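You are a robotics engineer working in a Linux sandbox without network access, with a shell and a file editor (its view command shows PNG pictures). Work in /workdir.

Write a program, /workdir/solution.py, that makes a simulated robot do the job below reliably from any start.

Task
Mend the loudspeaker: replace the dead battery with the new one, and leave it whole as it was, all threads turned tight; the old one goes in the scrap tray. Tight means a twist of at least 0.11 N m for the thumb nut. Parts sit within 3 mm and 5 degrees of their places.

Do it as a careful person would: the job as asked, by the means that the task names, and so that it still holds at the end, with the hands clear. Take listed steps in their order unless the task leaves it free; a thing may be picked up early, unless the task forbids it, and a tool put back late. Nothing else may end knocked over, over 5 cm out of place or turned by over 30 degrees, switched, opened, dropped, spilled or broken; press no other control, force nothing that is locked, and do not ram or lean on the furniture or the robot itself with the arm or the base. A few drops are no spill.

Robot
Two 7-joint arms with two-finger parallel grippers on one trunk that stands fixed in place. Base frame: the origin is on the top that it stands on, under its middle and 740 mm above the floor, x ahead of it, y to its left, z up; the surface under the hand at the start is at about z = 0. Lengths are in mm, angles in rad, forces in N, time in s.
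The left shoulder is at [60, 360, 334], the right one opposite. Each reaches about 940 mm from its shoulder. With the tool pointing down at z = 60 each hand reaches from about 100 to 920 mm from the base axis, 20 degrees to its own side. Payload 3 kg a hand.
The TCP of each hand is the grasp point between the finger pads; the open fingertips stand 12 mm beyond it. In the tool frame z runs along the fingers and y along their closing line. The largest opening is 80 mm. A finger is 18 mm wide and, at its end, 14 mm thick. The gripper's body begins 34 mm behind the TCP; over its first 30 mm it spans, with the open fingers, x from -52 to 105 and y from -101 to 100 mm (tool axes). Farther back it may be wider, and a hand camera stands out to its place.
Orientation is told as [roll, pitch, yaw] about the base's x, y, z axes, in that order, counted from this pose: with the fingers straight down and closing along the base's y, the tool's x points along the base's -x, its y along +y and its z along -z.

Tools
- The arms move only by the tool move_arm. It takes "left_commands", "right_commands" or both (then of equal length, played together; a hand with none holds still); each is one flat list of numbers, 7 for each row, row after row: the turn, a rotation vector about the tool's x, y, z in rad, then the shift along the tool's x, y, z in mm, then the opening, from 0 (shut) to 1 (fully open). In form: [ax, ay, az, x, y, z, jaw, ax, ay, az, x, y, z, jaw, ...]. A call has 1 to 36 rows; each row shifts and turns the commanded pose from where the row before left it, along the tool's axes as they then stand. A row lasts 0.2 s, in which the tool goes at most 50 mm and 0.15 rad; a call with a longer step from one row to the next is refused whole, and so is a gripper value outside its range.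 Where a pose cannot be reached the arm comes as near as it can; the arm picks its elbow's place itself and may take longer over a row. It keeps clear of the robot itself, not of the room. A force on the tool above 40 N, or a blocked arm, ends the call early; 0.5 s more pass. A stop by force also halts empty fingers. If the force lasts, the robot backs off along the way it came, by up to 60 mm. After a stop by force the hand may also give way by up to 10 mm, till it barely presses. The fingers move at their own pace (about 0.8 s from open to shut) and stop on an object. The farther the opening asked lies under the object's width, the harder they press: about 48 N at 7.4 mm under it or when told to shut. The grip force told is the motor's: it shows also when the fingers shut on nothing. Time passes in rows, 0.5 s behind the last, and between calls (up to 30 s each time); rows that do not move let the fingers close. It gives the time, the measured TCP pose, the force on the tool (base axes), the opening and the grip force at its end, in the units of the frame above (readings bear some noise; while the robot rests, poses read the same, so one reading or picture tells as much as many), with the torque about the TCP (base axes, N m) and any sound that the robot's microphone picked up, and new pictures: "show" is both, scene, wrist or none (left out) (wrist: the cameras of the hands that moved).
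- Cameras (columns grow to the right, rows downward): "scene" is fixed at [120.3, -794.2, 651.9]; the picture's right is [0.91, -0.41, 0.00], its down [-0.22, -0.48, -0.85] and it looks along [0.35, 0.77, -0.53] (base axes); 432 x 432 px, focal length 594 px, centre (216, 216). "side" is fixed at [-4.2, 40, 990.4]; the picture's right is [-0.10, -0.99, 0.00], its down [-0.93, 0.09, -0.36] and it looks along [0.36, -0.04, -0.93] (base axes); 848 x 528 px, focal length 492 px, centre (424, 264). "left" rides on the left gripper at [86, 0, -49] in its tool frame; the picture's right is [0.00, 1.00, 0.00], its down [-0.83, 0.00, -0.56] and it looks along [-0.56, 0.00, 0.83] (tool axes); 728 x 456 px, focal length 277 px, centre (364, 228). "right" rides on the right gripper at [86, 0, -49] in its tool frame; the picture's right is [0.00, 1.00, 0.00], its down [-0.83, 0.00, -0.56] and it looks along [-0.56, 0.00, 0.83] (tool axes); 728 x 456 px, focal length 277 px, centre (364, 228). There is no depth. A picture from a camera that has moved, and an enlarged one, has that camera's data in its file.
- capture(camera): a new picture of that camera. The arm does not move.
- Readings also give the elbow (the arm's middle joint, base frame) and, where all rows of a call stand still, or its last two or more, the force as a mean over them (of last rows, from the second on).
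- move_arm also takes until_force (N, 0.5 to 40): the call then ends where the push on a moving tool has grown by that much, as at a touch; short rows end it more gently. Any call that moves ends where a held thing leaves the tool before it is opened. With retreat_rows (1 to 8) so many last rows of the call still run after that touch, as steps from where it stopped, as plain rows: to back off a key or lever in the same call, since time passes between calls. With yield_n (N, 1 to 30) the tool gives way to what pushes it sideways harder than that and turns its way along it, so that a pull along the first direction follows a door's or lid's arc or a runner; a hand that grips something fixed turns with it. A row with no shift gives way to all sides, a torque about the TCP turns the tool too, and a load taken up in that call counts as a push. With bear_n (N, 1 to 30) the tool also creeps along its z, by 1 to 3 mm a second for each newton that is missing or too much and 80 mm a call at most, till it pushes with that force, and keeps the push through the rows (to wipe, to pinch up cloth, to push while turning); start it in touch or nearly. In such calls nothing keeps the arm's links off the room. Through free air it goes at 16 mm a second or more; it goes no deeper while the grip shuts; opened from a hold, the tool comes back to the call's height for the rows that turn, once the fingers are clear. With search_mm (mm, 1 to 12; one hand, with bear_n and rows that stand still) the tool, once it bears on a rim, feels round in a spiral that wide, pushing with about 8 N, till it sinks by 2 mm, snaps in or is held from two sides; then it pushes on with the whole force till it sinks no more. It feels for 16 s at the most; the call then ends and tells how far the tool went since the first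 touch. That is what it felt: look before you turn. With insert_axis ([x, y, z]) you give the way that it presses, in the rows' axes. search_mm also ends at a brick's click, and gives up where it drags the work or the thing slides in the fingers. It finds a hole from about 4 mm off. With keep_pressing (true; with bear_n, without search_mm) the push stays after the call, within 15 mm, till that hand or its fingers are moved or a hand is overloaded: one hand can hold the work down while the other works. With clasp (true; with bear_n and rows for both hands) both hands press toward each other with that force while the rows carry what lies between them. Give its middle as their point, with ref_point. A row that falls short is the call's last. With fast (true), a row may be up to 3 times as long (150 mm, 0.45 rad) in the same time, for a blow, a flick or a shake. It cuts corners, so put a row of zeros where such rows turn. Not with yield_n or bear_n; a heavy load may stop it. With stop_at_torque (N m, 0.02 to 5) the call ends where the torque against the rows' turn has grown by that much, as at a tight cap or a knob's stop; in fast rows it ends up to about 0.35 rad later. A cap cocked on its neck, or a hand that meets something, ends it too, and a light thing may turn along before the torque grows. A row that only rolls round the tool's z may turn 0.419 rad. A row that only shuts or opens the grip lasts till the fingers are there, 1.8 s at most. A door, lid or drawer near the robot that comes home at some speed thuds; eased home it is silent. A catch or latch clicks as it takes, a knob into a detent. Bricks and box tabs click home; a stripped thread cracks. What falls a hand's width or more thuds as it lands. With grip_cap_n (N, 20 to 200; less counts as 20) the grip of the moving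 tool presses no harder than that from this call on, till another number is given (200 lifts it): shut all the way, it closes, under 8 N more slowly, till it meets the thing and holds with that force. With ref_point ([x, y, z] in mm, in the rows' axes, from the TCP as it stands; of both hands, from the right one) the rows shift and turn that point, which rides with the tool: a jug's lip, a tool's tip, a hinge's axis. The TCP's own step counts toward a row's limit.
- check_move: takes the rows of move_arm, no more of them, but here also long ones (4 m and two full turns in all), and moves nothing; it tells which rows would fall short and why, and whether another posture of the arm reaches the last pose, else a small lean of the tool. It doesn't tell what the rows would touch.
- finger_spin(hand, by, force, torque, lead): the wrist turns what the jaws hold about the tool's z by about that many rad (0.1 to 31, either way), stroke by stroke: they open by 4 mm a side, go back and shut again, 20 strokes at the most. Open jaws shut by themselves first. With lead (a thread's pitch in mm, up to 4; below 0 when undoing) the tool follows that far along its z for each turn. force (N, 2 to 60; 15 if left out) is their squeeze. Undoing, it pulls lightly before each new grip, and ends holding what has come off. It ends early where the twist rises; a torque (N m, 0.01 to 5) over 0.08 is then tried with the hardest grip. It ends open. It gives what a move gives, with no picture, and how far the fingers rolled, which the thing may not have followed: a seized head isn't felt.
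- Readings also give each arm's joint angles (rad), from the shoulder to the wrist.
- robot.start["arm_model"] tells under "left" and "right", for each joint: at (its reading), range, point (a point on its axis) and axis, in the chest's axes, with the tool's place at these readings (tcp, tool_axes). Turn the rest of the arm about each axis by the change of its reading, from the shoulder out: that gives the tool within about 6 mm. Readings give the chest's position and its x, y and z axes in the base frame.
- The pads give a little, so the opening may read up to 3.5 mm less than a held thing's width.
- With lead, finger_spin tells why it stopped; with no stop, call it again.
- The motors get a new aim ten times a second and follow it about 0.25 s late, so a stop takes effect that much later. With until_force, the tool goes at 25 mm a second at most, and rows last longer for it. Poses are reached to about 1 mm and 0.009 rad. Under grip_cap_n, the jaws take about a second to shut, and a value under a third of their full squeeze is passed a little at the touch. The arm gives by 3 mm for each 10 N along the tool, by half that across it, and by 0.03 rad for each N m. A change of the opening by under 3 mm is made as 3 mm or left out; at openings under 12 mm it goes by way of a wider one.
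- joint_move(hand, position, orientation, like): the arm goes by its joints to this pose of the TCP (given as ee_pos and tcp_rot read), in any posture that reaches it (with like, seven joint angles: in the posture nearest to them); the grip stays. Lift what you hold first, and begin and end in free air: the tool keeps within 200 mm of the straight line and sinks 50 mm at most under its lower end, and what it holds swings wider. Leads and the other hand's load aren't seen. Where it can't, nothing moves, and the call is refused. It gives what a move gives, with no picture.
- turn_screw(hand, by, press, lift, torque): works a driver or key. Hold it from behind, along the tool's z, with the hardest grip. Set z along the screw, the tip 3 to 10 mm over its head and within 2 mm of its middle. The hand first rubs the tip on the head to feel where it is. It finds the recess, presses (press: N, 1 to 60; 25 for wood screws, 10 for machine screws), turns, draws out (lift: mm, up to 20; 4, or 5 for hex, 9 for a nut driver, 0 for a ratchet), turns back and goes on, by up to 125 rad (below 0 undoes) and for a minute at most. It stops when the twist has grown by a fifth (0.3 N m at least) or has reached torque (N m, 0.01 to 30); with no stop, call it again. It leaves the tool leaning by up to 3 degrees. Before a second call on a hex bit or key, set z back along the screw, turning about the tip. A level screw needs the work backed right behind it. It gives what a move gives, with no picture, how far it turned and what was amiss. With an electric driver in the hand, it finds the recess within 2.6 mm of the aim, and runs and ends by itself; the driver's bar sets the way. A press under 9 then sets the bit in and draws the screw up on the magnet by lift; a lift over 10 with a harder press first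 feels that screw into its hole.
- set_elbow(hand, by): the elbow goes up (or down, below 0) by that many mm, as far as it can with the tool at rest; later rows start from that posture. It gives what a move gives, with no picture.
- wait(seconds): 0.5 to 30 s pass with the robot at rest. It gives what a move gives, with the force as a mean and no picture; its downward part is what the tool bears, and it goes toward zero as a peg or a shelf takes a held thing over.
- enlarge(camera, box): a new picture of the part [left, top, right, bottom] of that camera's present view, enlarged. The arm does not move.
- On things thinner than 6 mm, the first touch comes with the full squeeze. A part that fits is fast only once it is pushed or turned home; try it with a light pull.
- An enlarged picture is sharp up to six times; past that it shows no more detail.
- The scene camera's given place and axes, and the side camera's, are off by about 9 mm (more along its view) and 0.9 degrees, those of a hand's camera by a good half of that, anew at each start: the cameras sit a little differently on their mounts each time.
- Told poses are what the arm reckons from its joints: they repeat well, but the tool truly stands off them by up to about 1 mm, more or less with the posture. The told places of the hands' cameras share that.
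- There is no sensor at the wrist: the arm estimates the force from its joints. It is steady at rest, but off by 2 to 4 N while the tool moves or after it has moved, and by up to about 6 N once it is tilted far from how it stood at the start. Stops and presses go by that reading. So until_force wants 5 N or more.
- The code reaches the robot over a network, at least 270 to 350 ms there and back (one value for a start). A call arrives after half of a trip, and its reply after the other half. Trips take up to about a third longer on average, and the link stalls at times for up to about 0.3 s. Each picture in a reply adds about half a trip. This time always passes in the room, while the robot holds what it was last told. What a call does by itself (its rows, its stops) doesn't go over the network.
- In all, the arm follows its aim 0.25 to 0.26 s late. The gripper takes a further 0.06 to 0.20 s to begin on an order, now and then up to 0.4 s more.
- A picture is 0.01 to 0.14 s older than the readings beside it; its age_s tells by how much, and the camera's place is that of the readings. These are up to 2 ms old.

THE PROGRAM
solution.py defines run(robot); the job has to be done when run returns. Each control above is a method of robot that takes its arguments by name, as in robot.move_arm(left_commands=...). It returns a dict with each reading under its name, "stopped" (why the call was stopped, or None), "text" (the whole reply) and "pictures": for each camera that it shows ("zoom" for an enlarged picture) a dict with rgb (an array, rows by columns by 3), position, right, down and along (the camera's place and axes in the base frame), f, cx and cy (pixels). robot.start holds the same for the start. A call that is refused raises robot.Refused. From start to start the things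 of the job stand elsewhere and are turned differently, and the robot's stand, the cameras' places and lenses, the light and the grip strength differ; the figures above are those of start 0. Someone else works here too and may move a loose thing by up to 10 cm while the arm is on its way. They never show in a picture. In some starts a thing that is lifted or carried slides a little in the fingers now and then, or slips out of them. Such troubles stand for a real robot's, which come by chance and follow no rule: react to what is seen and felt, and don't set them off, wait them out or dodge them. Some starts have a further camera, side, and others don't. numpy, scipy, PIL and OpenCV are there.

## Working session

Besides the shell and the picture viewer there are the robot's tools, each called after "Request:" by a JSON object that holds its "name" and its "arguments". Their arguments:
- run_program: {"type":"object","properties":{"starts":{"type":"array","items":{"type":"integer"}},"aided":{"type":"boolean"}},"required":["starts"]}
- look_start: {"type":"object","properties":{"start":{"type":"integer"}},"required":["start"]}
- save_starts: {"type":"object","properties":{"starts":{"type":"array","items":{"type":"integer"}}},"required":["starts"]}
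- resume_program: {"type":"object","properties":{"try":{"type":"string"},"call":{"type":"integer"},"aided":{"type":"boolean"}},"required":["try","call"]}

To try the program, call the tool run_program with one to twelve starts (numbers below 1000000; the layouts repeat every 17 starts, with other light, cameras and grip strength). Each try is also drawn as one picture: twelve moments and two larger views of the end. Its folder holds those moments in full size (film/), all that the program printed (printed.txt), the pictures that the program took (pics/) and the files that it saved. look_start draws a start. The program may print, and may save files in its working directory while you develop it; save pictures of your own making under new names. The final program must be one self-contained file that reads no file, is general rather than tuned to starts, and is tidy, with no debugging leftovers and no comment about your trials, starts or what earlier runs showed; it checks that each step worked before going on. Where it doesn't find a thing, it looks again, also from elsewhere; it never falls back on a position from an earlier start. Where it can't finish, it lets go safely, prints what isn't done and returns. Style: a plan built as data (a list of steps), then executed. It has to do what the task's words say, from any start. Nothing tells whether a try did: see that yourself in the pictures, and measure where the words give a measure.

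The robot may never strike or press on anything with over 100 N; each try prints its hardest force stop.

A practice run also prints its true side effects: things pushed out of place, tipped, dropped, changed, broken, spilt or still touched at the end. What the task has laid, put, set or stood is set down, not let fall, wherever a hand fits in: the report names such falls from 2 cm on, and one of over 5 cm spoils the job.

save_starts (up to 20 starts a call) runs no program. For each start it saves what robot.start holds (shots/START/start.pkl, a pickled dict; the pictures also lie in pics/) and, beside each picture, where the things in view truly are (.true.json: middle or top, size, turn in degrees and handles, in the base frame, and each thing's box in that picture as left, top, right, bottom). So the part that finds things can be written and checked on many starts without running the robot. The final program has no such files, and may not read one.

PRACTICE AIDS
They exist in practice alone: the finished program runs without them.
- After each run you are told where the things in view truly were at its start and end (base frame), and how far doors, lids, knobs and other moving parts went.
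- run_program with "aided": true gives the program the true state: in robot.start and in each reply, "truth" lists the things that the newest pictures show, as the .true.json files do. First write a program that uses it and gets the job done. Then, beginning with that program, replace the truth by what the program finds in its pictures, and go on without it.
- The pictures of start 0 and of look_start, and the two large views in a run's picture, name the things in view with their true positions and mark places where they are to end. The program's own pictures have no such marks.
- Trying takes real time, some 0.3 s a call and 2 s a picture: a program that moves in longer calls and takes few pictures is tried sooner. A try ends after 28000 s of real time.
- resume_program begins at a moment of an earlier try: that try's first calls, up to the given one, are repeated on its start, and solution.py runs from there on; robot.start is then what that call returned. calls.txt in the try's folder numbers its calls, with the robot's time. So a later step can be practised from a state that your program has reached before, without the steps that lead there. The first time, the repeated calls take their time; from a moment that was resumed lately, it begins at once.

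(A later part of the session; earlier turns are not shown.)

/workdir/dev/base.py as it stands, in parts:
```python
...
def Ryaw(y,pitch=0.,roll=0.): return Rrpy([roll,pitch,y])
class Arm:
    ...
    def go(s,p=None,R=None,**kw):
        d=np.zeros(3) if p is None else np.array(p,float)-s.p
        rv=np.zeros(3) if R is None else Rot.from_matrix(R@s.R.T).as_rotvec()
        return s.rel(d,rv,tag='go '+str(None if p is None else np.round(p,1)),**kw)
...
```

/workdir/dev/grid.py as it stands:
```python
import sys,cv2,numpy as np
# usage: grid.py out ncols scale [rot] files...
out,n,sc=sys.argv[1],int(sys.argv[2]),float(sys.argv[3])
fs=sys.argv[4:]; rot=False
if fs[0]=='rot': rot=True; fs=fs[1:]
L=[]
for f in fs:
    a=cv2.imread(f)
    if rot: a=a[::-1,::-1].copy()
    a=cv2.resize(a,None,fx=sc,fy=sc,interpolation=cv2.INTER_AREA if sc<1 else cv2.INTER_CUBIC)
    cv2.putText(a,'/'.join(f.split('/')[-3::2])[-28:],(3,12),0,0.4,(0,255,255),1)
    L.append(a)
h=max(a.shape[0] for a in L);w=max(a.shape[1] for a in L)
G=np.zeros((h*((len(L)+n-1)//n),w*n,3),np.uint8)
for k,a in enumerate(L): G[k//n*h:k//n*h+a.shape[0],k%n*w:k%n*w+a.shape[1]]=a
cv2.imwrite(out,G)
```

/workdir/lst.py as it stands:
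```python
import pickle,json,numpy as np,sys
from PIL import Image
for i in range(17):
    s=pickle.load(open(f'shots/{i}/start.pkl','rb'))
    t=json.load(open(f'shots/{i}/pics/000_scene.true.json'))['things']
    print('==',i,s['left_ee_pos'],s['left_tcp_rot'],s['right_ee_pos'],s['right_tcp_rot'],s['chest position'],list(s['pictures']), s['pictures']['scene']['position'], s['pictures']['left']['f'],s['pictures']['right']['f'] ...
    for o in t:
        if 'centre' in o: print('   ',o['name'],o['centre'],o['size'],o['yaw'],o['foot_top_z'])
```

View /workdir/start0/pics/000_side.png

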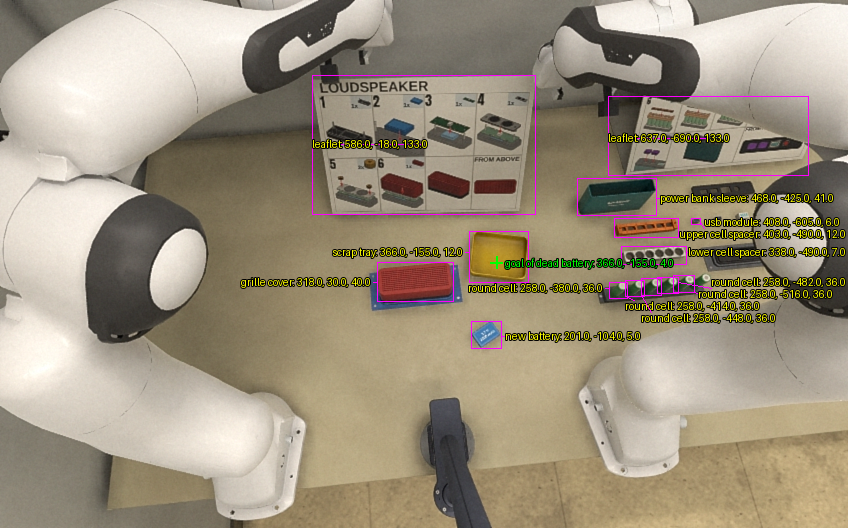

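View /workdir/start0/pics/000_scene.png

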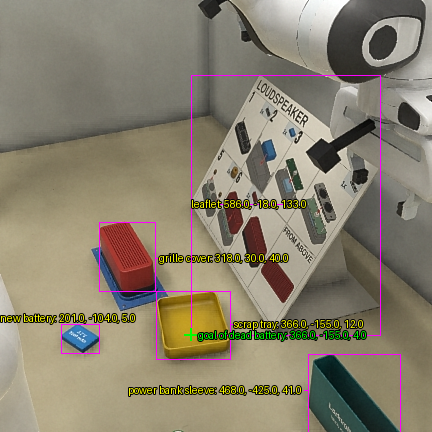

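```bash
cd /workdir; for r in 009 013 014 015; do echo $r; ls runs/${r}_start0/pics/*.png | xargs -n1 basename | tr '\n' ' '; echo; done; cat shots/0/pics/*right*.json | head -c 900; python lst.py | grep -E "^==|new battery|grille|scrap|leaflet \[[0-9.]+, -?[0-9]{1,3}\.0, 133" | sed -e 's/\[0.0, 0.0, 0.0\]//g' | cut -c1-90 | tail -45
```

```text
009
024_scene.png 034_right.png 035_right.png 037_zoom.png 038_zoom.png 039_right.png 040_zoom.png 
013
081_right.png 086_right.png 087_zoom.png 094_right.png 095_right.png 097_right.png 098_right.png 103_right.png 105_right.png 106_right.png 107_zoom.png 
014
109_zoom.png 111_right.png 112_right.png 117_right.png 119_right.png 120_zoom.png 121_right.png 123_right.png 124_right.png 129_right.png 130_right.png 132_zoom.png 133_right.png 135_right.png 138_right.png 141_right.png 
015
143_right.png 144_right.png 148_right.png 152_right.png 153_right.png 157_right.png 160_right.png 161_right.png 166_right.png 168_right.png 169_right.png 171_right.png 173_right.png 176_right.png 178_right.png 180_right.png 183_right.png 185_right.png 187_right.png 189_right.png 193_right.png 
{"position": [481.6, -304.2, 328.8], "right": [0.0003, 1.0, 0.0005], "down": [0.8266, -0.0006, 0.5629], "along": [0.5629, 0.0002, -0.8266], "f": 277.4, "cx": 364.0, "cy": 228.0, "age_s": 0.091}{"time_s": 0.0, "things": [{"name": "new battery", "centre": [201.0, -104.0, 5.0], "size": [50.0, 34.0, 10.0], "yaw": -62.0, "tilt": 0, "foot_top_z": [0.0, 10.0]}, {"name": "grille cover", "centre": [318.0, 30.0, 40.0], "size": [150.0, 58.0, 41.0], "yaw": -90.0, "tilt": 0, "foot_top_z": [19.0, 60.0]}, {"name": "scrap tray", "top": [366.0, -155.0, 4.0], "size": [112.0, 92.0], "yaw": -103.0}, {"name": "power bank sleeve", "centre": [468.0, -425.0, 41.0], "size": [141.0, 33.0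, 82.0], "yaw": -90.0, "tilt": 0, "foot_top_z": [0.0, 82.0], "box": [83, 0, 316, 36]}, {"name": "leaflet", "centre": [586.0, -18.0, 133.0], "size": [420.0, 193.0, 265.0], "yaw": -95.0, "tilt": 0, "foot_top_z": [0.0, 265.0], "box":== 8 [545.9, 272.3, 317.9] [0.0, 0.002, 0.002] [498.0, -210.1, 276.7] [0.0, 0.002, 0.0] [0
    new battery [226.0, 200.0, 5.0] [50.0, 34.0, 10.0] 66.0 [0.0, 10.0]
    grille cover [318.0, 30.0, 40.0] [150.0, 58.0, 41.0] -90.0 [19.0, 60.0]
    scrap tray [381.0, -280.0, 12.0] [120.0, 100.0, 24.0] -87.0 [0.0, 24.0]
    leaflet [523.0, 60.0, 133.0] [420.0, 193.0, 265.0] -88.0 [0.0, 265.0]
== 9 [513.9, 321.2, 251.8] [0.0, -0.002, 0.0] [505.0, -122.4, 313.1] [0.0, 0.0, 0.002] [0.
    new battery [414.0, 163.0, 5.0] [50.0, 34.0, 10.0] 44.0 [0.0, 10.0]
    grille cover [318.0, 130.0, 40.0] [150.0, 58.0, 41.0] -90.0 [19.0, 60.0]
    leaflet [570.0, 249.0, 133.0] [420.0, 193.0, 265.0] -87.0 [0.0, 265.0]
    scrap tray [429.0, -93.0, 12.0] [120.0, 100.0, 24.0] -12.0 [0.0, 24.0]
== 10 [376.8, 556.1, 249.5]  [558.8, 36.1, 245.5] [0.0, 0.0, -0.002] [-0.1, -0.1, 334.1] [
    new battery [425.0, 267.0, 5.0] [50.0, 34.0, 10.0] -113.0 [0.0, 10.0]
    grille cover [318.0, 230.0, 40.0] [150.0, 58.0, 41.0] -90.0 [19.0, 60.0]
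    scrap tray [400.0, -23.0, 12.0] [120.0, 100.0, 24.0] 10.0 [0.0, 24.0]
    leaflet [601.0, 309.0, 133.0] [420.0, 193.0, 265.0] -92.0 [0.0, 265.0]
== 11 [510.7, 343.9, 317.2] [0.0, -0.002, 0.0] [654.1, -191.4, 274.4] [0.0, -0.002, 0.0] [
    new battery [398.0, 24.0, 5.0] [50.0, 34.0, 10.0] -154.0 [0.0, 10.0]
    grille cover [318.0, 130.0, 40.0] [150.0, 58.0, 41.0] -90.0 [19.0, 60.0]
    leaflet [571.0, 18.0, 133.0] [420.0, 193.0, 265.0] -86.0 [0.0, 265.0]
    leaflet [637.0, -590.0, 133.0] [420.0, 193.0, 265.0] -90.0 [0.0, 265.0]
== 12 [429.1, 521.3, 350.7] [0.0, 0.0, 0.002] [484.8, -16.6, 335.0] [0.0, 0.0, 0.001] [0.1
    new battery [181.0, 147.0, 5.0] [50.0, 34.0, 10.0] -159.0 [0.0, 10.0]
    grille cover [318.0, 180.0, 40.0] [150.0, 58.0, 41.0] -90.0 [19.0, 60.0]
    leaflet [512.0, 181.0, 133.0] [420.0, 193.0, 265.0] -98.0 [0.0, 265.0]
    scrap tray [273.0, -94.0, 12.0] [120.0, 100.0, 24.0] 8.0 [0.0, 24.0]
== 13 [568.5, 357.7, 250.1]  [564.1, -171.1, 244.1]  [0.2, -0.1, 334.0] ['scene', 'right',
    new battery [270.0, -116.0, 5.0] [50.0, 34.0, 10.0] -110.0 [0.0, 10.0]
    grille cover [318.0, 130.0, 40.0] [150.0, 58.0, 41.0] -90.0 [19.0, 60.0]
    leaflet [625.0, 15.0, 133.0] [420.0, 193.0, 265.0] -89.0 [0.0, 265.0]
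    scrap tray [431.0, -51.0, 12.0] [120.0, 100.0, 24.0] -106.0 [0.0, 24.0]
== 14 [490.5, 181.0, 339.2]  [534.8, -254.6, 349.9]  [0.0, 0.1, 334.0] ['scene', 'right', 
    new battery [154.0, -5.0, 5.0] [50.0, 34.0, 10.0] 170.0 [0.0, 10.0]
    grille cover [268.0, 80.0, 40.0] [150.0, 58.0, 41.0] -90.0 [19.0, 60.0]
    leaflet [500.0, 153.0, 133.0] [420.0, 193.0, 265.0] -69.0 [0.0, 265.0]
    scrap tray [327.0, -200.0, 12.0] [120.0, 100.0, 24.0] -59.0 [0.0, 24.0]
== 15 [505.2, 442.7, 249.1] [0.0, 0.0, -0.002] [532.5, -60.2, 246.8]  [-0.1, -0.0, 334.1] 
    new battery [242.0, 40.0, 5.0] [50.0, 34.0, 10.0] -98.0 [0.0, 10.0]
    grille cover [318.0, 130.0, 40.0] [150.0, 58.0, 41.0] -90.0 [19.0, 60.0]
    leaflet [536.0, 142.0, 133.0] [420.0, 193.0, 265.0] -80.0 [0.0, 265.0]
    scrap tray [217.0, -89.0, 12.0] [120.0, 100.0, 24.0] -59.0 [0.0, 24.0]
== 16 [436.5, 492.5, 270.2]  [575.6, 70.1, 323.7] [0.0, 0.0, 0.002] [0.0, -0.2, 334.0] ['s
    new battery [398.0, 226.0, 5.0] [50.0, 34.0, 10.0] 51.0 [0.0, 10.0]
    grille cover [268.0, 230.0, 40.0] [150.0, 58.0, 41.0] -90.0 [19.0, 60.0]
    leaflet [549.0, 303.0, 133.0] [420.0, 193.0, 265.0] -88.0 [0.0, 265.0]
    scrap tray [275.0, -2.0, 12.0] [120.0, 100.0, 24.0] 69.0 [0.0, 24.0]
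```

```bash
cd /workdir; python dev/grid.py v/a.png 3 0.8 runs/009_start0/pics/034_right.png runs/009_start0/pics/039_right.png runs/009_start0/pics/038_zoom.png runs/013_start0/pics/081_right.png runs/013_start0/pics/086_right.png runs/013_start0/pics/094_right.png runs/013_start0/pics/097_right.png runs/013_start0/pics/103_right.png runs/013_start0/pics/106_right.png;  python dev/grid.py v/b.png 3 0.8 runs/014_start0/pics/{111,112,117,119,121,123,129,133,135}_right.png
```

```text
(no output)
```

View /workdir/v/a.png

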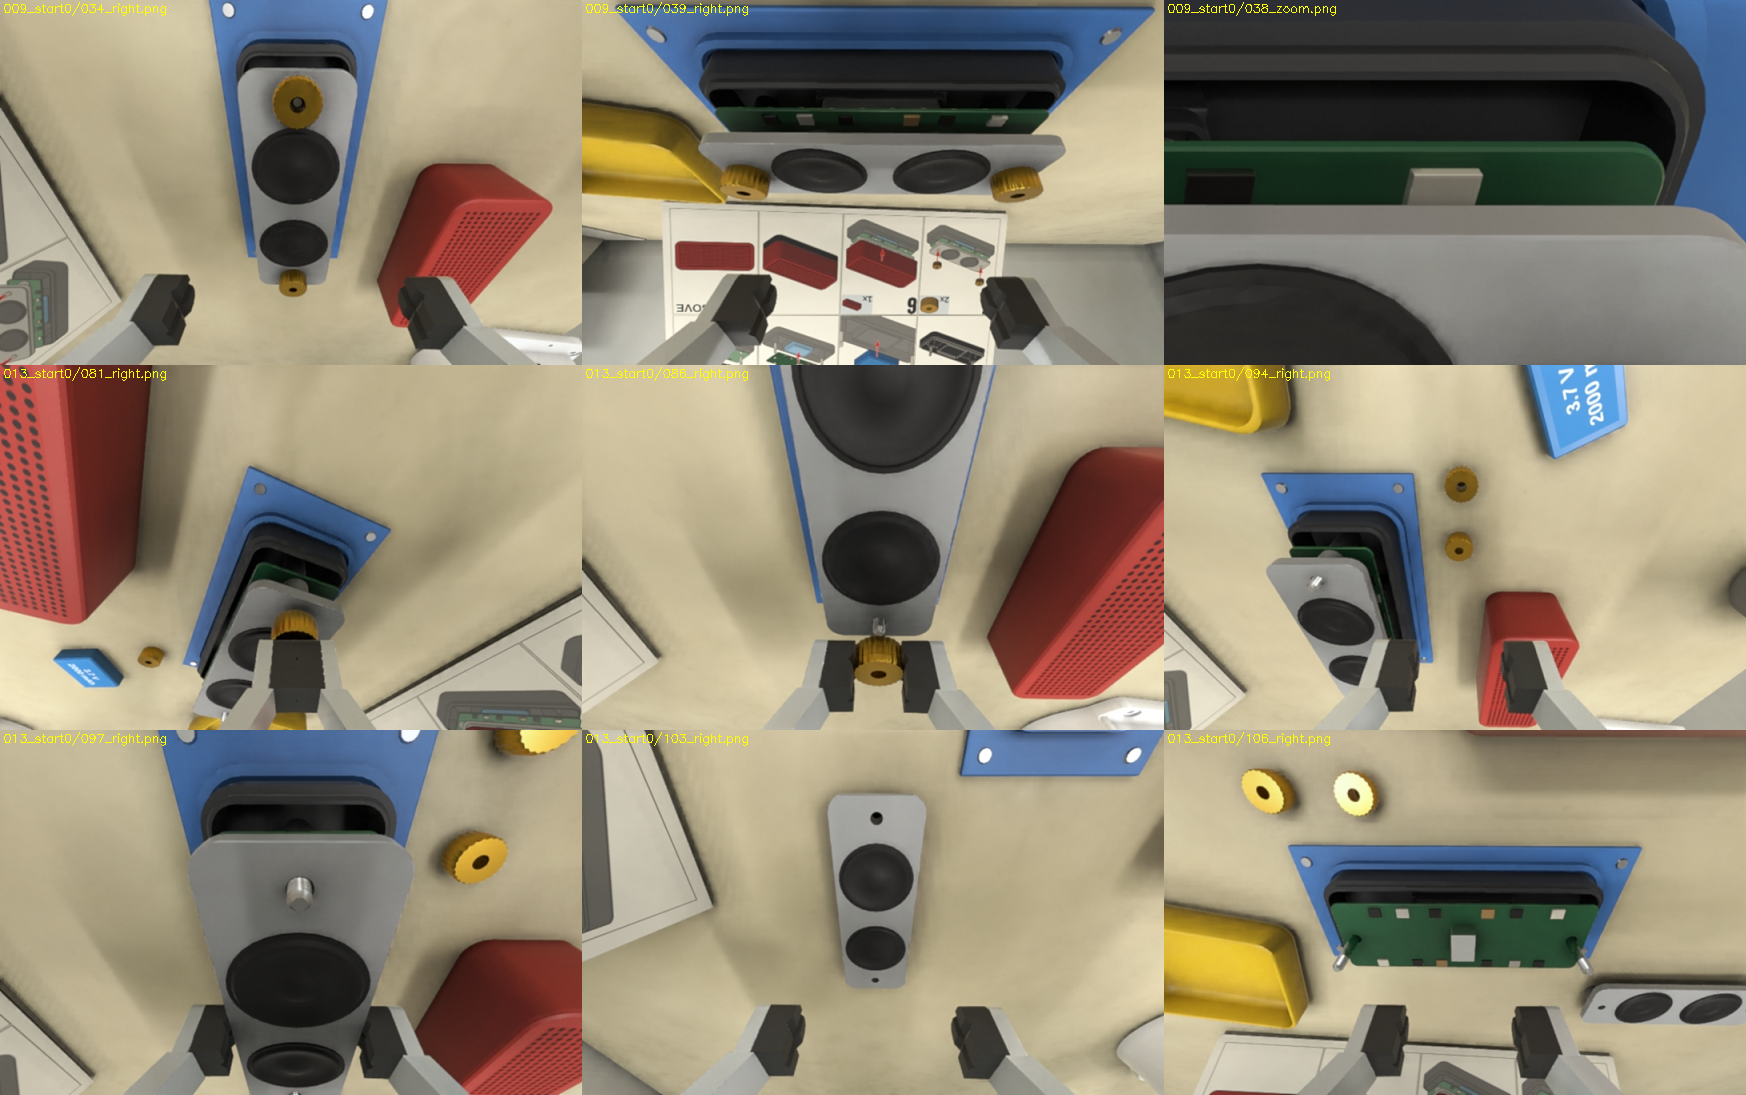

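View /workdir/v/b.png

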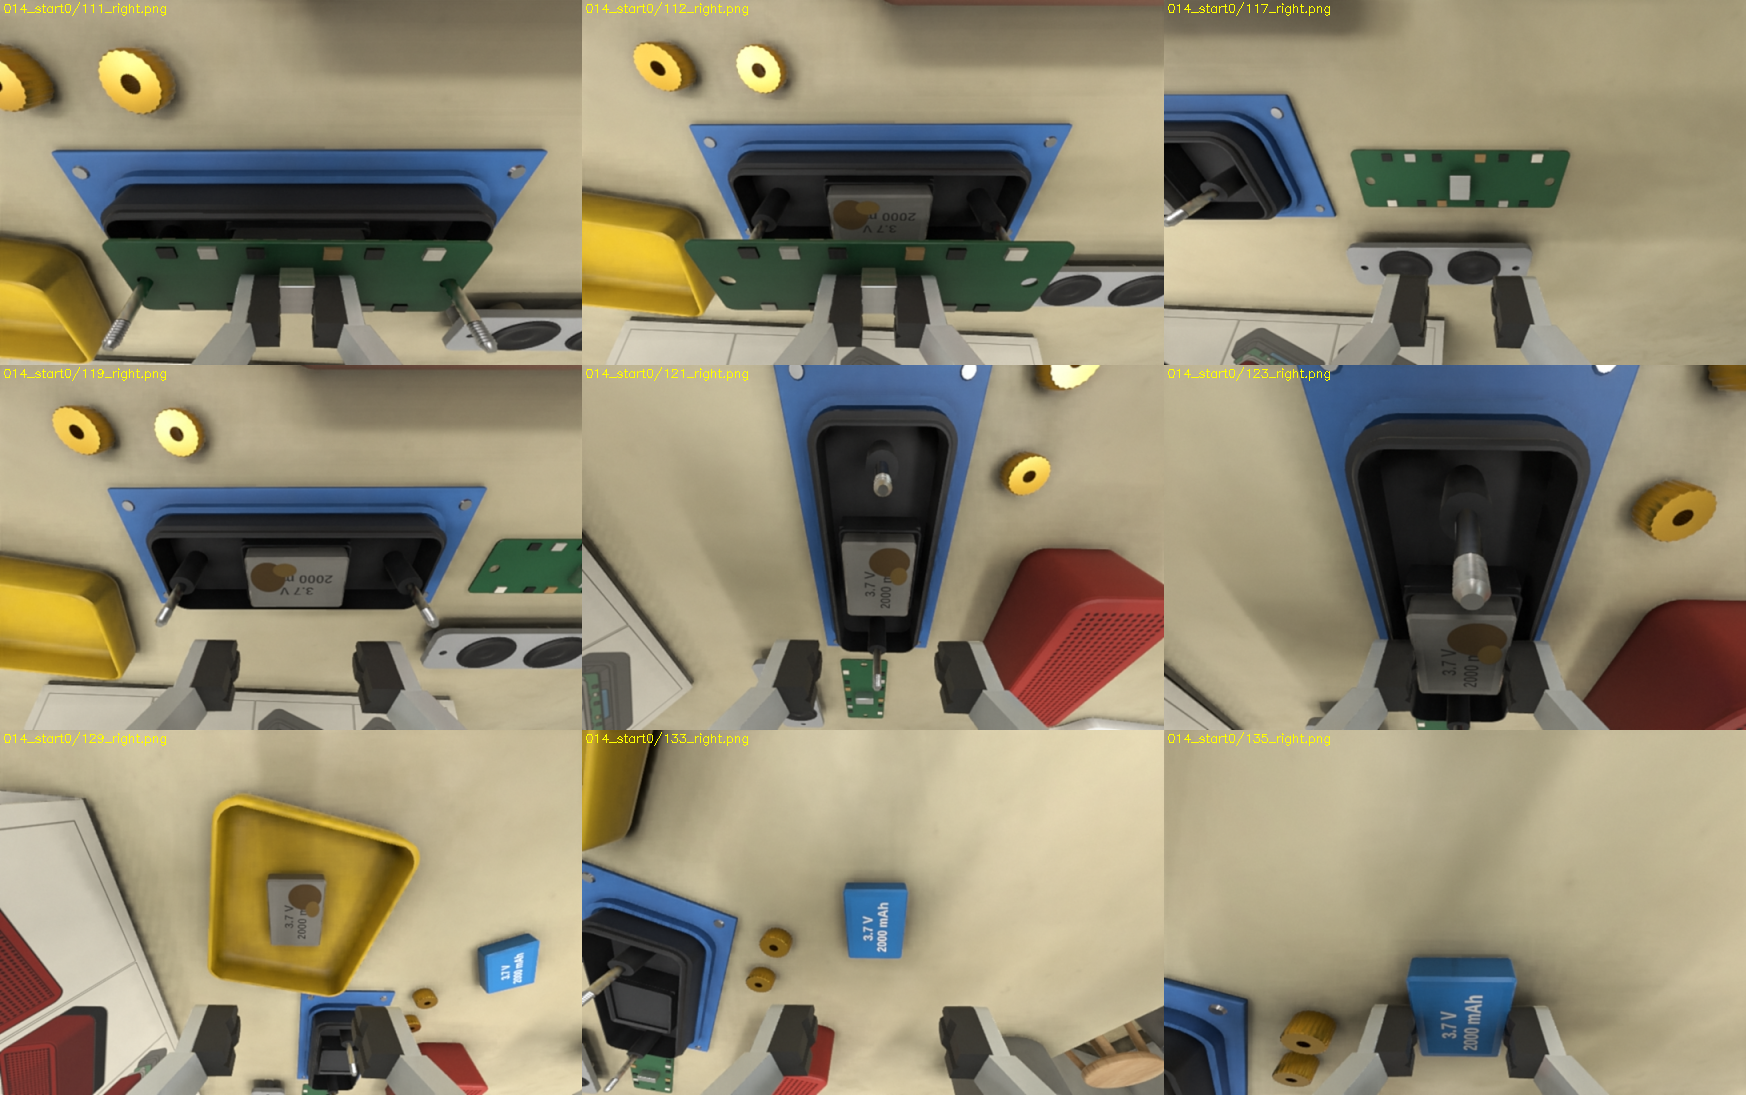

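```bash
cd /workdir; cat dev/base.py > solution.py; cat >> solution.py <<'EOF'
import pickle
def run(robot):
    log=[]
    def keep(r,tag):
        p=r['pictures']['right']
        log.append(dict(tag=tag,rgb=p['rgb'],cam={k:p[k] for k in p if k!='rgb'},pos=r['right_ee_pos'],rot=r['right_tcp_rot'],width=r['right_width'],truth=r.get('truth')))
    s=robot.start
    cov=[o for o in s['truth'] if 'cover' in o['name']][0]['centre']
    L=Arm(robot,'left'); R=Arm(robot,'right')
    L.go([L.p[0]-30,L.p[1],400]); L.go([300,480,620],Ryaw(0.4))
    R.go([R.p[0]-30,R.p[1],380])
    def pic(p,Rm,tag):
        R.go(p,Rm,still=1); keep(robot.capture(camera='right'),tag)
    pic([300,cov[1]-40,350],Ryaw(0,0.42),'A')
    pic([cov[0],cov[1]-200,380],Ryaw(H),'C')
    pic([430,cov[1],380],Ryaw(math.pi-0.01),'B')
    R.go([cov[0]-40,cov[1],300],Ryaw(H))
    pic([cov[0],cov[1],135],Ryaw(H),'c90')
    pic([cov[0],cov[1],135],Ryaw(math.pi-0.01),'c180')
    R.go(R=Ryaw(H))
    pic([cov[0],cov[1],135],Ryaw(0),'c0')
    pic([cov[0],cov[1]-70,135],Ryaw(0),'c0a')
    pic([cov[0],cov[1]+70,135],Ryaw(0),'c0b')
    pickle.dump(log,open('log.pkl','wb'))
EOF
```

```text
(no output)
```

Request:
{"name": "run_program", "arguments": {"starts": [17,18,22,25,26,27,29,31,32,33], "aided": true}}

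```text
start 17: the program crashed; ended at 10 s after 5 calls; force stops 0; side effects: none; picture: runs/018_start17/film.png
truly, at the start (base frame, mm): new battery middle [201.0, -104.0, 5.0], turned -62.0 degrees; grille cover middle [318.0, 30.0, 40.0], turned -90.0 degrees; scrap tray top [366.0, -155.0, 4.0], turned -103.0 degrees; leaflet middle [586.0, -18.0, 133.0], turned -95.0 degrees; power bank sleeve middle [468.0, -425.0, 41.0], turned -90.0 degrees; speaker back shell middle [318.0, 30.0, 28.0], turned -90.0 degrees; scrap tray middle [366.0, -155.0, 12.0], turned 77.0 degrees; upper cell spacer middle [403.0, -490.0, 12.0], turned -90.0 degrees; round cell middle [258.0, -380.0, 36.0], turned -90.0 degrees; lower cell spacer middle [338.0, -490.0, 7.0], turned -90.0 degrees; round cell middle [258.0, -414.0, 36.0], turned -90.0 degrees; round cell middle [258.0, -448.0, 36.0], turned -90.0 degrees
truly, at the end (base frame, mm): new battery middle [201.0, -104.0, 5.0], turned -62.0 degrees; grille cover middle [318.0, 30.0, 40.0], turned -90.0 degrees; scrap tray top [366.0, -155.0, 4.0], turned -103.0 degrees; speaker back shell middle [318.0, 30.0, 28.0], turned -90.0 degrees; scrap tray middle [366.0, -155.0, 12.0], turned 77.0 degrees; leaflet middle [586.0, -18.0, 133.0], turned -95.0 degrees
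go [498.5 171.2 400. ] t 1.7 [498.2, 171.4, 399.7] [0.0, 0.0, 0.0] F [-0.1, 1.1, -2.0] T [-0.09, -0.06, 0.13] w 79.9 0.1
go [300 480 620] t 4.8 [300.2, 480.4, 619.3] [-0.002, -0.002, 0.398] F [0.4, -0.5, -2.2] T [0.07, 0.0, 0.11] w 79.9 0.0
go [ 536.3 -292.3  380. ] t 6.1 [536.3, -292.8, 380.6] [0.0, -0.002, 0.0] F [-1.0, -0.2, -0.2] T [0.04, -0.08, -0.14] w 79.9 0.0
go [300. -10. 350.] t 9.2 [299.4, -10.1, 350.7] [0.002, 0.419, 0.002] F [-0.6, -0.8, -0.7] T [0.29, 0.0, -0.08] w 79.9 0.0
Traceback (most recent call last):
  File "solution.py", line 55, in run
    pic([300,cov[1]-40,350],Ryaw(0,0.42),'A')
    ~~~^^^^^^^^^^^^^^^^^^^^^^^^^^^^^^^^^^^^^^
  File "solution.py", line 54, in pic
    R.go(p,Rm,still=1); keep(robot.capture(camera='right'),tag)
                        ~~~~^^^^^^^^^^^^^^^^^^^^^^^^^^^^^^^^^^^
  File "solution.py", line 47, in keep
    log.append(dict(tag=tag,rgb=p['rgb'],cam={k:p[k] for k in p if k!='rgb'},pos=r['right_ee_pos'],rot=r['right_tcp_rot'],width=r['right_width'],truth=r.get('truth')))
                                                                                 ~^^^^^^^^^^^^^^^^
KeyError: 'right_ee_pos'

start 18: the program crashed; ended at 8 s after 5 calls; force stops 0; side effects: none; picture: runs/018_start18/film.png
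truly, at the start (base frame, mm): new battery middle [153.0, 117.0, 5.0], turned -145.0 degrees; grille cover middle [268.0, 80.0, 40.0], turned -90.0 degrees; scrap tray top [216.0, -171.0, 4.0], turned 133.0 degrees; leaflet middle [509.0, 50.0, 133.0], turned -84.0 degrees; power bank sleeve middle [418.0, -375.0, 41.0], turned -90.0 degrees; speaker back shell middle [268.0, 80.0, 28.0], turned -90.0 degrees; scrap tray middle [216.0, -171.0, 12.0], turned -47.0 degrees
truly, at the end (base frame, mm): new battery middle [153.0, 117.0, 5.0], turned -145.0 degrees; grille cover middle [268.0, 80.0, 40.0], turned -90.0 degrees; scrap tray top [216.0, -171.0, 4.0], turned 133.0 degrees; leaflet middle [509.0, 50.0, 133.0], turned -84.0 degrees; speaker back shell middle [268.0, 80.0, 28.0], turned -90.0 degrees; scrap tray middle [216.0, -171.0, 12.0], turned -47.0 degrees
go [433.4 259.1 400. ] t 1.1 [433.6, 258.9, 400.4] [0.0, -0.003, 0.0] F [-0.6, -0.7, 0.6] T [0.18, 0.11, -0.07] w 80.1 0.1
go [300 480 620] t 3.7 [300.0, 479.6, 619.5] [-0.003, 0.0, 0.396] F [0.9, -0.5, -0.6] T [0.03, 0.06, 0.21] w 80.1 0.1
go [522.2 -91.5 380. ] t 5.2 [522.1, -91.7, 379.5] [0.0, 0.0, 0.0] F [0.5, 1.2, -0.1] T [-0.15, 0.08, -0.05] w 80.1 0.0
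go [300.  40. 350.] t 7.6 [298.8, 39.6, 349.8] [0.002, 0.415, 0.0] F [-1.2, 0.9, -0.1] T [0.08, -0.18, 0.14] w 80.1 0.1
Traceback (most recent call last):
  File "solution.py", line 55, in run
    pic([300,cov[1]-40,350],Ryaw(0,0.42),'A')
    ~~~^^^^^^^^^^^^^^^^^^^^^^^^^^^^^^^^^^^^^^
  File "solution.py", line 54, in pic
    R.go(p,Rm,still=1); keep(robot.capture(camera='right'),tag)
                        ~~~~^^^^^^^^^^^^^^^^^^^^^^^^^^^^^^^^^^^
  File "solution.py", line 47, in keep
    log.append(dict(tag=tag,rgb=p['rgb'],cam={k:p[k] for k in p if k!='rgb'},pos=r['right_ee_pos'],rot=r['right_tcp_rot'],width=r['right_width'],truth=r.get('truth')))
                                                                                 ~^^^^^^^^^^^^^^^^
KeyError: 'right_ee_pos'

start 22: the program crashed; ended at 8 s after 5 calls; force stops 0; side effects: none; picture: runs/018_start22/film.png
truly, at the start (base frame, mm): new battery middle [151.0, 48.0, 5.0], turned 158.0 degrees; grille cover middle [318.0, 230.0, 40.0], turned -90.0 degrees; scrap tray top [264.0, -37.0, 4.0], turned 177.0 degrees; power bank sleeve middle [468.0, -225.0, 41.0], turned -90.0 degrees; leaflet middle [561.0, 303.0, 133.0], turned -95.0 degrees
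truly, at the end (base frame, mm): new battery middle [151.0, 48.0, 5.0], turned 158.0 degrees; grille cover middle [318.0, 230.0, 40.0], turned -90.0 degrees; scrap tray top [264.0, -37.0, 4.0], turned 177.0 degrees; speaker back shell middle [318.0, 230.0, 28.0], turned -90.0 degrees; leaflet middle [561.0, 303.0, 133.0], turned -95.0 degrees; scrap tray middle [264.0, -37.0, 12.0], turned -3.0 degrees
go [378.9 560.6 400. ] t 1.1 [379.2, 559.8, 399.6] [0.002, -0.003, -0.002] F [0.0, 0.2, -1.2] T [-0.14, -0.01, 0.14] w 79.9 0.1
go [300 480 620] t 3.4 [300.3, 479.2, 619.8] [0.004, -0.002, 0.4] F [-0.6, 2.0, -0.9] T [-0.32, 0.11, 0.03] w 79.9 0.1
go [536.3   7.6 380. ] t 4.6 [536.0, 7.1, 379.7] [0.0, 0.0, 0.0] F [0.5, -0.5, -0.5] T [0.13, 0.07, -0.03] w 79.9 0.1
go [300. 190. 350.] t 7.2 [299.6, 189.9, 350.2] [0.0, 0.42, 0.0] F [0.7, -0.3, 0.3] T [0.22, -0.05, -0.02] w 79.9 0.1
Traceback (most recent call last):
  File "solution.py", line 55, in run
    pic([300,cov[1]-40,350],Ryaw(0,0.42),'A')
    ~~~^^^^^^^^^^^^^^^^^^^^^^^^^^^^^^^^^^^^^^
  File "solution.py", line 54, in pic
    R.go(p,Rm,still=1); keep(robot.capture(camera='right'),tag)
                        ~~~~^^^^^^^^^^^^^^^^^^^^^^^^^^^^^^^^^^^
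  File "solution.py", line 47, in keep
    log.append(dict(tag=tag,rgb=p['rgb'],cam={k:p[k] for k in p if k!='rgb'},pos=r['right_ee_pos'],rot=r['right_tcp_rot'],width=r['right_width'],truth=r.get('truth')))
                                                                                 ~^^^^^^^^^^^^^^^^
KeyError: 'right_ee_pos'

start 25: the program crashed; ended at 9 s after 5 calls; force stops 0; side effects: none; picture: runs/018_start25/film.png
truly, at the start (base frame, mm): new battery middle [226.0, 200.0, 5.0], turned 66.0 degrees; grille cover middle [318.0, 30.0, 40.0], turned -90.0 degrees; scrap tray top [381.0, -280.0, 4.0], turned 93.0 degrees; power bank sleeve middle [468.0, -425.0, 41.0], turned -90.0 degrees; scrap tray middle [381.0, -280.0, 12.0], turned -87.0 degrees; upper cell spacer middle [403.0, -490.0, 12.0], turned -90.0 degrees; leaflet middle [523.0, 60.0, 133.0], turned -88.0 degrees; round cell middle [258.0, -380.0, 36.0], turned -90.0 degrees; round cell middle [258.0, -414.0, 36.0], turned -90.0 degrees; lower cell spacer middle [338.0, -490.0, 7.0], turned -90.0 degrees; round cell middle [258.0, -448.0, 36.0], turned -90.0 degrees; round cell middle [258.0, -482.0, 36.0], turned -90.0 degrees; speaker back shell middle [318.0, 30.0, 28.0], turned -90.0 degrees
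truly, at the end (base frame, mm): new battery middle [226.0, 200.0, 5.0], turned 66.0 degrees; grille cover middle [318.0, 30.0, 40.0], turned -90.0 degrees; scrap tray top [381.0, -280.0, 4.0], turned 93.0 degrees; speaker back shell middle [318.0, 30.0, 28.0], turned -90.0 degrees; leaflet middle [523.0, 60.0, 133.0], turned -88.0 degrees; scrap tray middle [381.0, -280.0, 12.0], turned -87.0 degrees
go [598.4 307.3 400. ] t 1.1 [597.7, 306.8, 399.9] [0.0, -0.002, 0.002] F [-1.0, -0.2, -1.0] T [0.01, 0.31, -0.09] w 80.0 0.0
go [300 480 620] t 4.2 [300.2, 480.3, 619.6] [0.001, 0.0, 0.394] F [-0.5, -1.0, -2.2] T [-0.14, 0.17, -0.27] w 80.0 0.1
go [ 513.6 -261.7  380. ] t 5.8 [513.6, -262.0, 380.0] [0.0, 0.0, 0.002] F [-0.3, -1.0, 0.9] T [0.01, -0.13, -0.13] w 80.0 0.0
go [300. -10. 350.] t 8.7 [299.6, -9.9, 350.1] [-0.002, 0.417, -0.002] F [-1.5, -0.4, 1.5] T [0.05, -0.26, 0.05] w 80.0 0.0
Traceback (most recent call last):
  File "solution.py", line 55, in run
    pic([300,cov[1]-40,350],Ryaw(0,0.42),'A')
    ~~~^^^^^^^^^^^^^^^^^^^^^^^^^^^^^^^^^^^^^^
  File "solution.py", line 54, in pic
    R.go(p,Rm,still=1); keep(robot.capture(camera='right'),tag)
                        ~~~~^^^^^^^^^^^^^^^^^^^^^^^^^^^^^^^^^^^
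  File "solution.py", line 47, in keep
    log.append(dict(tag=tag,rgb=p['rgb'],cam={k:p[k] for k in p if k!='rgb'},pos=r['right_ee_pos'],rot=r['right_tcp_rot'],width=r['right_width'],truth=r.get('truth')))
                                                                                 ~^^^^^^^^^^^^^^^^
KeyError: 'right_ee_pos'

start 26: the program crashed; ended at 10 s after 5 calls; force stops 0; side effects: none; picture: runs/018_start26/film.png
truly, at the start (base frame, mm): new battery middle [414.0, 163.0, 5.0], turned 44.0 degrees; grille cover middle [318.0, 130.0, 40.0], turned -90.0 degrees; scrap tray top [429.0, -93.0, 4.0], turned 168.0 degrees; leaflet middle [570.0, 249.0, 133.0], turned -87.0 degrees; power bank sleeve middle [468.0, -325.0, 41.0], turned -90.0 degrees; scrap tray middle [429.0, -93.0, 12.0], turned -12.0 degrees; speaker back shell middle [318.0, 130.0, 28.0], turned -90.0 degrees; upper cell spacer middle [403.0, -390.0, 12.0], turned -90.0 degrees
truly, at the end (base frame, mm): new battery middle [414.0, 163.0, 5.0], turned 44.0 degrees; grille cover middle [318.0, 130.0, 40.0], turned -90.0 degrees; scrap tray top [429.0, -93.0, 4.0], turned 168.0 degrees; speaker back shell middle [318.0, 130.0, 28.0], turned -90.0 degrees; leaflet middle [570.0, 249.0, 133.0], turned -87.0 degrees; scrap tray middle [429.0, -93.0, 12.0], turned -12.0 degrees
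go [518.  387.8 400. ] t 1.6 [517.5, 387.8, 399.9] [-0.002, 0.0, 0.0] F [-0.4, -0.2, -0.6] T [0.0, 0.04, 0.05] w 80.1 0.0
go [300 480 620] t 4.3 [299.1, 480.4, 619.9] [0.0, 0.002, 0.396] F [-1.2, -1.8, -0.2] T [0.28, -0.04, 0.12] w 80.1 0.1
go [ 576.5 -155.8  380. ] t 5.8 [576.1, -155.6, 380.1] [0.0, -0.002, 0.0] F [-0.8, 0.0, -0.8] T [0.0, -0.29, -0.07] w 80.1 0.1
go [300.  90. 350.] t 8.9 [299.6, 90.0, 350.4] [-0.003, 0.422, -0.003] F [-0.7, -0.8, -2.0] T [0.03, 0.07, 0.06] w 80.1 0.0
Traceback (most recent call last):
  File "solution.py", line 55, in run
    pic([300,cov[1]-40,350],Ryaw(0,0.42),'A')
    ~~~^^^^^^^^^^^^^^^^^^^^^^^^^^^^^^^^^^^^^^
  File "solution.py", line 54, in pic
    R.go(p,Rm,still=1); keep(robot.capture(camera='right'),tag)
                        ~~~~^^^^^^^^^^^^^^^^^^^^^^^^^^^^^^^^^^^
  File "solution.py", line 47, in keep
    log.append(dict(tag=tag,rgb=p['rgb'],cam={k:p[k] for k in p if k!='rgb'},pos=r['right_ee_pos'],rot=r['right_tcp_rot'],width=r['right_width'],truth=r.get('truth')))
                                                                                 ~^^^^^^^^^^^^^^^^
KeyError: 'right_ee_pos'

start 27: the program crashed; ended at 8 s after 5 calls; force stops 0; side effects: none; picture: runs/018_start27/film.png
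truly, at the start (base frame, mm): new battery middle [425.0, 267.0, 5.0], turned -113.0 degrees; grille cover middle [318.0, 230.0, 40.0], turned -90.0 degrees; scrap tray top [400.0, -23.0, 4.0], turned -170.0 degrees; leaflet middle [601.0, 309.0, 133.0], turned -92.0 degrees; scrap tray middle [400.0, -23.0, 12.0], turned 10.0 degrees; power bank sleeve middle [468.0, -225.0, 41.0], turned -90.0 degrees; speaker back shell middle [318.0, 230.0, 28.0], turned -90.0 degrees
truly, at the end (base frame, mm): new battery middle [425.0, 267.0, 5.0], turned -113.0 degrees; grille cover middle [318.0, 230.0, 40.0], turned -90.0 degrees; scrap tray top [400.0, -23.0, 4.0], turned -170.0 degrees; speaker back shell middle [318.0, 230.0, 28.0], turned -90.0 degrees; leaflet middle [601.0, 309.0, 133.0], turned -92.0 degrees; scrap tray middle [400.0, -23.0, 12.0], turned 10.0 degrees
go [347.5 520.4 400. ] t 1.5 [347.3, 519.9, 399.7] [0.0, -0.002, 0.002] F [0.1, -1.3, -0.4] T [0.12, 0.08, -0.05] w 80.1 0.0
go [300 480 620] t 3.5 [300.4, 479.9, 620.0] [-0.002, -0.002, 0.4] F [-0.3, -0.2, 1.8] T [0.04, 0.01, -0.06] w 80.1 0.1
go [529.5  59.  380. ] t 5.0 [529.5, 58.5, 379.8] [0.0, -0.002, 0.002] F [0.8, 3.2, -1.7] T [-0.51, 0.08, -0.04] w 80.1 0.0
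go [300. 190. 350.] t 7.5 [300.4, 190.4, 350.1] [-0.003, 0.421, 0.0] F [0.5, 0.9, -0.6] T [-0.05, 0.11, 0.0] w 80.1 0.1
Traceback (most recent call last):
  File "solution.py", line 55, in run
    pic([300,cov[1]-40,350],Ryaw(0,0.42),'A')
    ~~~^^^^^^^^^^^^^^^^^^^^^^^^^^^^^^^^^^^^^^
  File "solution.py", line 54, in pic
    R.go(p,Rm,still=1); keep(robot.capture(camera='right'),tag)
                        ~~~~^^^^^^^^^^^^^^^^^^^^^^^^^^^^^^^^^^^
  File "solution.py", line 47, in keep
    log.append(dict(tag=tag,rgb=p['rgb'],cam={k:p[k] for k in p if k!='rgb'},pos=r['right_ee_pos'],rot=r['right_tcp_rot'],width=r['right_width'],truth=r.get('truth')))
                                                                                 ~^^^^^^^^^^^^^^^^
KeyError: 'right_ee_pos'

start 29: the program crashed; ended at 8 s after 5 calls; force stops 0; side effects: none; picture: runs/018_start29/film.png
truly, at the start (base frame, mm): new battery middle [181.0, 147.0, 5.0], turned -159.0 degrees; grille cover middle [318.0, 180.0, 40.0], turned -90.0 degrees; scrap tray top [273.0, -94.0, 4.0], turned -172.0 degrees; leaflet middle [512.0, 181.0, 133.0], turned -98.0 degrees; scrap tray middle [273.0, -94.0, 12.0], turned 8.0 degrees; speaker back shell middle [318.0, 180.0, 28.0], turned -90.0 degrees; power bank sleeve middle [468.0, -275.0, 41.0], turned -90.0 degrees; round cell middle [258.0, -230.0, 36.0], turned -90.0 degrees; round cell middle [258.0, -264.0, 36.0], turned -90.0 degrees; upper cell spacer middle [403.0, -340.0, 12.0], turned -90.0 degrees
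truly, at the end (base frame, mm): new battery middle [181.0, 147.0, 5.0], turned -159.0 degrees; grille cover middle [318.0, 180.0, 40.0], turned -90.0 degrees; scrap tray top [273.0, -94.0, 4.0], turned -172.0 degrees; leaflet middle [512.0, 181.0, 133.0], turned -98.0 degrees; speaker back shell middle [318.0, 180.0, 28.0], turned -90.0 degrees; scrap tray middle [273.0, -94.0, 12.0], turned 8.0 degrees
go [415.5 477.5 400. ] t 1.1 [415.0, 476.8, 400.0] [0.0, -0.002, 0.0] F [-0.7, 1.6, 0.2] T [-0.2, -0.04, -0.06] w 79.9 0.1
go [300 480 620] t 3.4 [300.0, 479.7, 619.5] [-0.003, -0.004, 0.398] F [2.2, 0.9, 0.7] T [-0.2, 0.23, -0.1] w 79.9 0.1
go [455.4   5.4 380. ] t 4.9 [454.7, 5.1, 381.2] [0.002, -0.004, 0.002] F [1.3, -0.9, 0.3] T [0.14, 0.05, 0.04] w 79.9 0.0
go [300. 140. 350.] t 7.1 [300.1, 140.3, 350.3] [0.002, 0.42, -0.002] F [-1.6, 1.1, 1.6] T [-0.15, -0.14, 0.22] w 79.9 0.0
Traceback (most recent call last):
  File "solution.py", line 55, in run
    pic([300,cov[1]-40,350],Ryaw(0,0.42),'A')
    ~~~^^^^^^^^^^^^^^^^^^^^^^^^^^^^^^^^^^^^^^
  File "solution.py", line 54, in pic
    R.go(p,Rm,still=1); keep(robot.capture(camera='right'),tag)
                        ~~~~^^^^^^^^^^^^^^^^^^^^^^^^^^^^^^^^^^^
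  File "solution.py", line 47, in keep
    log.append(dict(tag=tag,rgb=p['rgb'],cam={k:p[k] for k in p if k!='rgb'},pos=r['right_ee_pos'],rot=r['right_tcp_rot'],width=r['right_width'],truth=r.get('truth')))
                                                                                 ~^^^^^^^^^^^^^^^^
KeyError: 'right_ee_pos'

start 31: the program crashed; ended at 9 s after 5 calls; force stops 0; side effects: none; picture: runs/018_start31/film.png
truly, at the start (base frame, mm): new battery middle [154.0, -5.0, 5.0], turned 170.0 degrees; grille cover middle [268.0, 80.0, 40.0], turned -90.0 degrees; scrap tray top [327.0, -200.0, 4.0], turned 121.0 degrees; leaflet middle [500.0, 153.0, 133.0], turned -69.0 degrees; power bank sleeve middle [418.0, -375.0, 41.0], turned -90.0 degrees; scrap tray middle [327.0, -200.0, 12.0], turned -59.0 degrees; upper cell spacer middle [353.0, -440.0, 12.0], turned -90.0 degrees
truly, at the end (base frame, mm): new battery middle [154.0, -5.0, 5.0], turned 170.0 degrees; grille cover middle [268.0, 80.0, 40.0], turned -90.0 degrees; scrap tray top [327.0, -200.0, 4.0], turned 121.0 degrees; speaker back shell middle [268.0, 80.0, 28.0], turned -90.0 degrees; leaflet middle [500.0, 153.0, 133.0], turned -69.0 degrees; scrap tray middle [327.0, -200.0, 12.0], turned -59.0 degrees
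go [543.2 309.6 400. ] t 1.7 [543.0, 309.8, 400.7] [0.0, 0.0, 0.0] F [-0.2, 0.1, 0.2] T [-0.22, -0.08, -0.05] w 79.9 0.0
go [300 480 620] t 4.5 [299.1, 479.7, 620.3] [-0.004, 0.0, 0.401] F [0.5, -0.6, 1.1] T [0.15, -0.09, -0.19] w 79.9 0.1
go [ 543.5 -221.8  380. ] t 5.9 [543.3, -222.0, 379.9] [0.0, -0.002, 0.0] F [0.6, -0.3, -0.9] T [-0.17, 0.13, -0.08] w 79.9 0.1
go [300.  40. 350.] t 8.7 [299.2, 40.1, 349.3] [0.002, 0.415, 0.0] F [0.0, -0.4, 1.1] T [-0.05, -0.15, 0.12] w 79.9 0.1
Traceback (most recent call last):
  File "solution.py", line 55, in run
    pic([300,cov[1]-40,350],Ryaw(0,0.42),'A')
    ~~~^^^^^^^^^^^^^^^^^^^^^^^^^^^^^^^^^^^^^^
  File "solution.py", line 54, in pic
    R.go(p,Rm,still=1); keep(robot.capture(camera='right'),tag)
                        ~~~~^^^^^^^^^^^^^^^^^^^^^^^^^^^^^^^^^^^
  File "solution.py", line 47, in keep
    log.append(dict(tag=tag,rgb=p['rgb'],cam={k:p[k] for k in p if k!='rgb'},pos=r['right_ee_pos'],rot=r['right_tcp_rot'],width=r['right_width'],truth=r.get('truth')))
                                                                                 ~^^^^^^^^^^^^^^^^
KeyError: 'right_ee_pos'

start 32: the program crashed; ended at 9 s after 5 calls; force stops 0; side effects: none; picture: runs/018_start32/film.png
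truly, at the start (base frame, mm): new battery middle [242.0, 40.0, 5.0], turned -98.0 degrees; grille cover middle [318.0, 130.0, 40.0], turned -90.0 degrees; scrap tray top [217.0, -89.0, 4.0], turned 121.0 degrees; leaflet middle [536.0, 142.0, 133.0], turned -80.0 degrees; power bank sleeve middle [468.0, -325.0, 41.0], turned -90.0 degrees; speaker back shell middle [318.0, 130.0, 28.0], turned -90.0 degrees
truly, at the end (base frame, mm): new battery middle [242.0, 40.0, 5.0], turned -98.0 degrees; grille cover middle [318.0, 130.0, 40.0], turned -90.0 degrees; scrap tray top [217.0, -89.0, 4.0], turned 121.0 degrees; speaker back shell middle [318.0, 130.0, 28.0], turned -90.0 degrees; leaflet middle [536.0, 142.0, 133.0], turned -80.0 degrees; scrap tray middle [217.0, -89.0, 12.0], turned -59.0 degrees
go [417.1 336.7 400. ] t 1.1 [416.9, 337.1, 400.1] [-0.002, -0.001, 0.001] F [0.6, -0.6, 0.4] T [0.08, -0.05, -0.22] w 80.1 0.0
go [300 480 620] t 3.6 [299.8, 479.9, 620.4] [0.002, -0.006, 0.396] F [0.7, -0.4, -0.6] T [0.05, -0.14, -0.05] w 80.1 0.1
go [647.4 -59.2 380. ] t 5.0 [647.1, -59.2, 380.0] [0.0, -0.002, 0.0] F [-1.8, -2.9, 0.9] T [0.41, -0.31, 0.04] w 80.1 0.0
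go [300.  90. 350.] t 8.1 [300.1, 89.4, 350.5] [0.0, 0.417, 0.0] F [-1.7, -2.5, 0.2] T [0.43, -0.07, -0.11] w 80.1 0.0
Traceback (most recent call last):
  File "solution.py", line 55, in run
    pic([300,cov[1]-40,350],Ryaw(0,0.42),'A')
    ~~~^^^^^^^^^^^^^^^^^^^^^^^^^^^^^^^^^^^^^^
  File "solution.py", line 54, in pic
    R.go(p,Rm,still=1); keep(robot.capture(camera='right'),tag)
                        ~~~~^^^^^^^^^^^^^^^^^^^^^^^^^^^^^^^^^^^
  File "solution.py", line 47, in keep
    log.append(dict(tag=tag,rgb=p['rgb'],cam={k:p[k] for k in p if k!='rgb'},pos=r['right_ee_pos'],rot=r['right_tcp_rot'],width=r['right_width'],truth=r.get('truth')))
                                                                                 ~^^^^^^^^^^^^^^^^
KeyError: 'right_ee_pos'

start 33: the program crashed; ended at 7 s after 5 calls; force stops 0; side effects: none; picture: runs/018_start33/film.png
truly, at the start (base frame, mm): new battery middle [398.0, 226.0, 5.0], turned 51.0 degrees; grille cover middle [268.0, 230.0, 40.0], turned -90.0 degrees; scrap tray top [275.0, -2.0, 4.0], turned -111.0 degrees; leaflet middle [549.0, 303.0, 133.0], turned -88.0 degrees; power bank sleeve middle [418.0, -225.0, 41.0], turned -90.0 degrees; scrap tray middle [275.0, -2.0, 12.0], turned 69.0 degrees
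truly, at the end (base frame, mm): new battery middle [398.0, 226.0, 5.0], turned 51.0 degrees; grille cover middle [268.0, 230.0, 40.0], turned -90.0 degrees; scrap tray top [275.0, -2.0, 4.0], turned -111.0 degrees; speaker back shell middle [268.0, 230.0, 28.0], turned -90.0 degrees; leaflet middle [549.0, 303.0, 133.0], turned -88.0 degrees; scrap tray middle [275.0, -2.0, 12.0], turned 69.0 degrees
go [406.1 510.5 400. ] t 1.1 [405.4, 510.5, 399.7] [0.0, -0.002, 0.0] F [1.3, 0.3, -1.4] T [-0.06, 0.23, -0.06] w 80.1 0.0
go [300 480 620] t 3.3 [299.6, 479.8, 619.5] [0.001, 0.0, 0.398] F [-0.6, 1.6, -0.5] T [-0.19, -0.06, -0.13] w 80.1 0.1
go [498.5  23.6 380. ] t 4.5 [498.9, 23.2, 380.1] [0.0, -0.002, -0.001] F [0.4, 0.4, -0.8] T [-0.06, 0.05, -0.03] w 80.1 0.0
go [300. 190. 350.] t 6.9 [300.1, 190.8, 349.6] [-0.005, 0.419, -0.004] F [-1.1, -0.2, -2.4] T [0.18, -0.01, 0.11] w 80.1 0.0
Traceback (most recent call last):
  File "solution.py", line 55, in run
    pic([300,cov[1]-40,350],Ryaw(0,0.42),'A')
    ~~~^^^^^^^^^^^^^^^^^^^^^^^^^^^^^^^^^^^^^^
  File "solution.py", line 54, in pic
    R.go(p,Rm,still=1); keep(robot.capture(camera='right'),tag)
                        ~~~~^^^^^^^^^^^^^^^^^^^^^^^^^^^^^^^^^^^
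  File "solution.py", line 47, in keep
    log.append(dict(tag=tag,rgb=p['rgb'],cam={k:p[k] for k in p if k!='rgb'},pos=r['right_ee_pos'],rot=r['right_tcp_rot'],width=r['right_width'],truth=r.get('truth')))
                                                                                 ~^^^^^^^^^^^^^^^^
KeyError: 'right_ee_pos'
```

```bash
cd /workdir; ls runs | tail -12
```

```text
016_start0
017_start0
018_start17
018_start18
018_start22
018_start25
018_start26
018_start27
018_start29
018_start31
018_start32
018_start33
```

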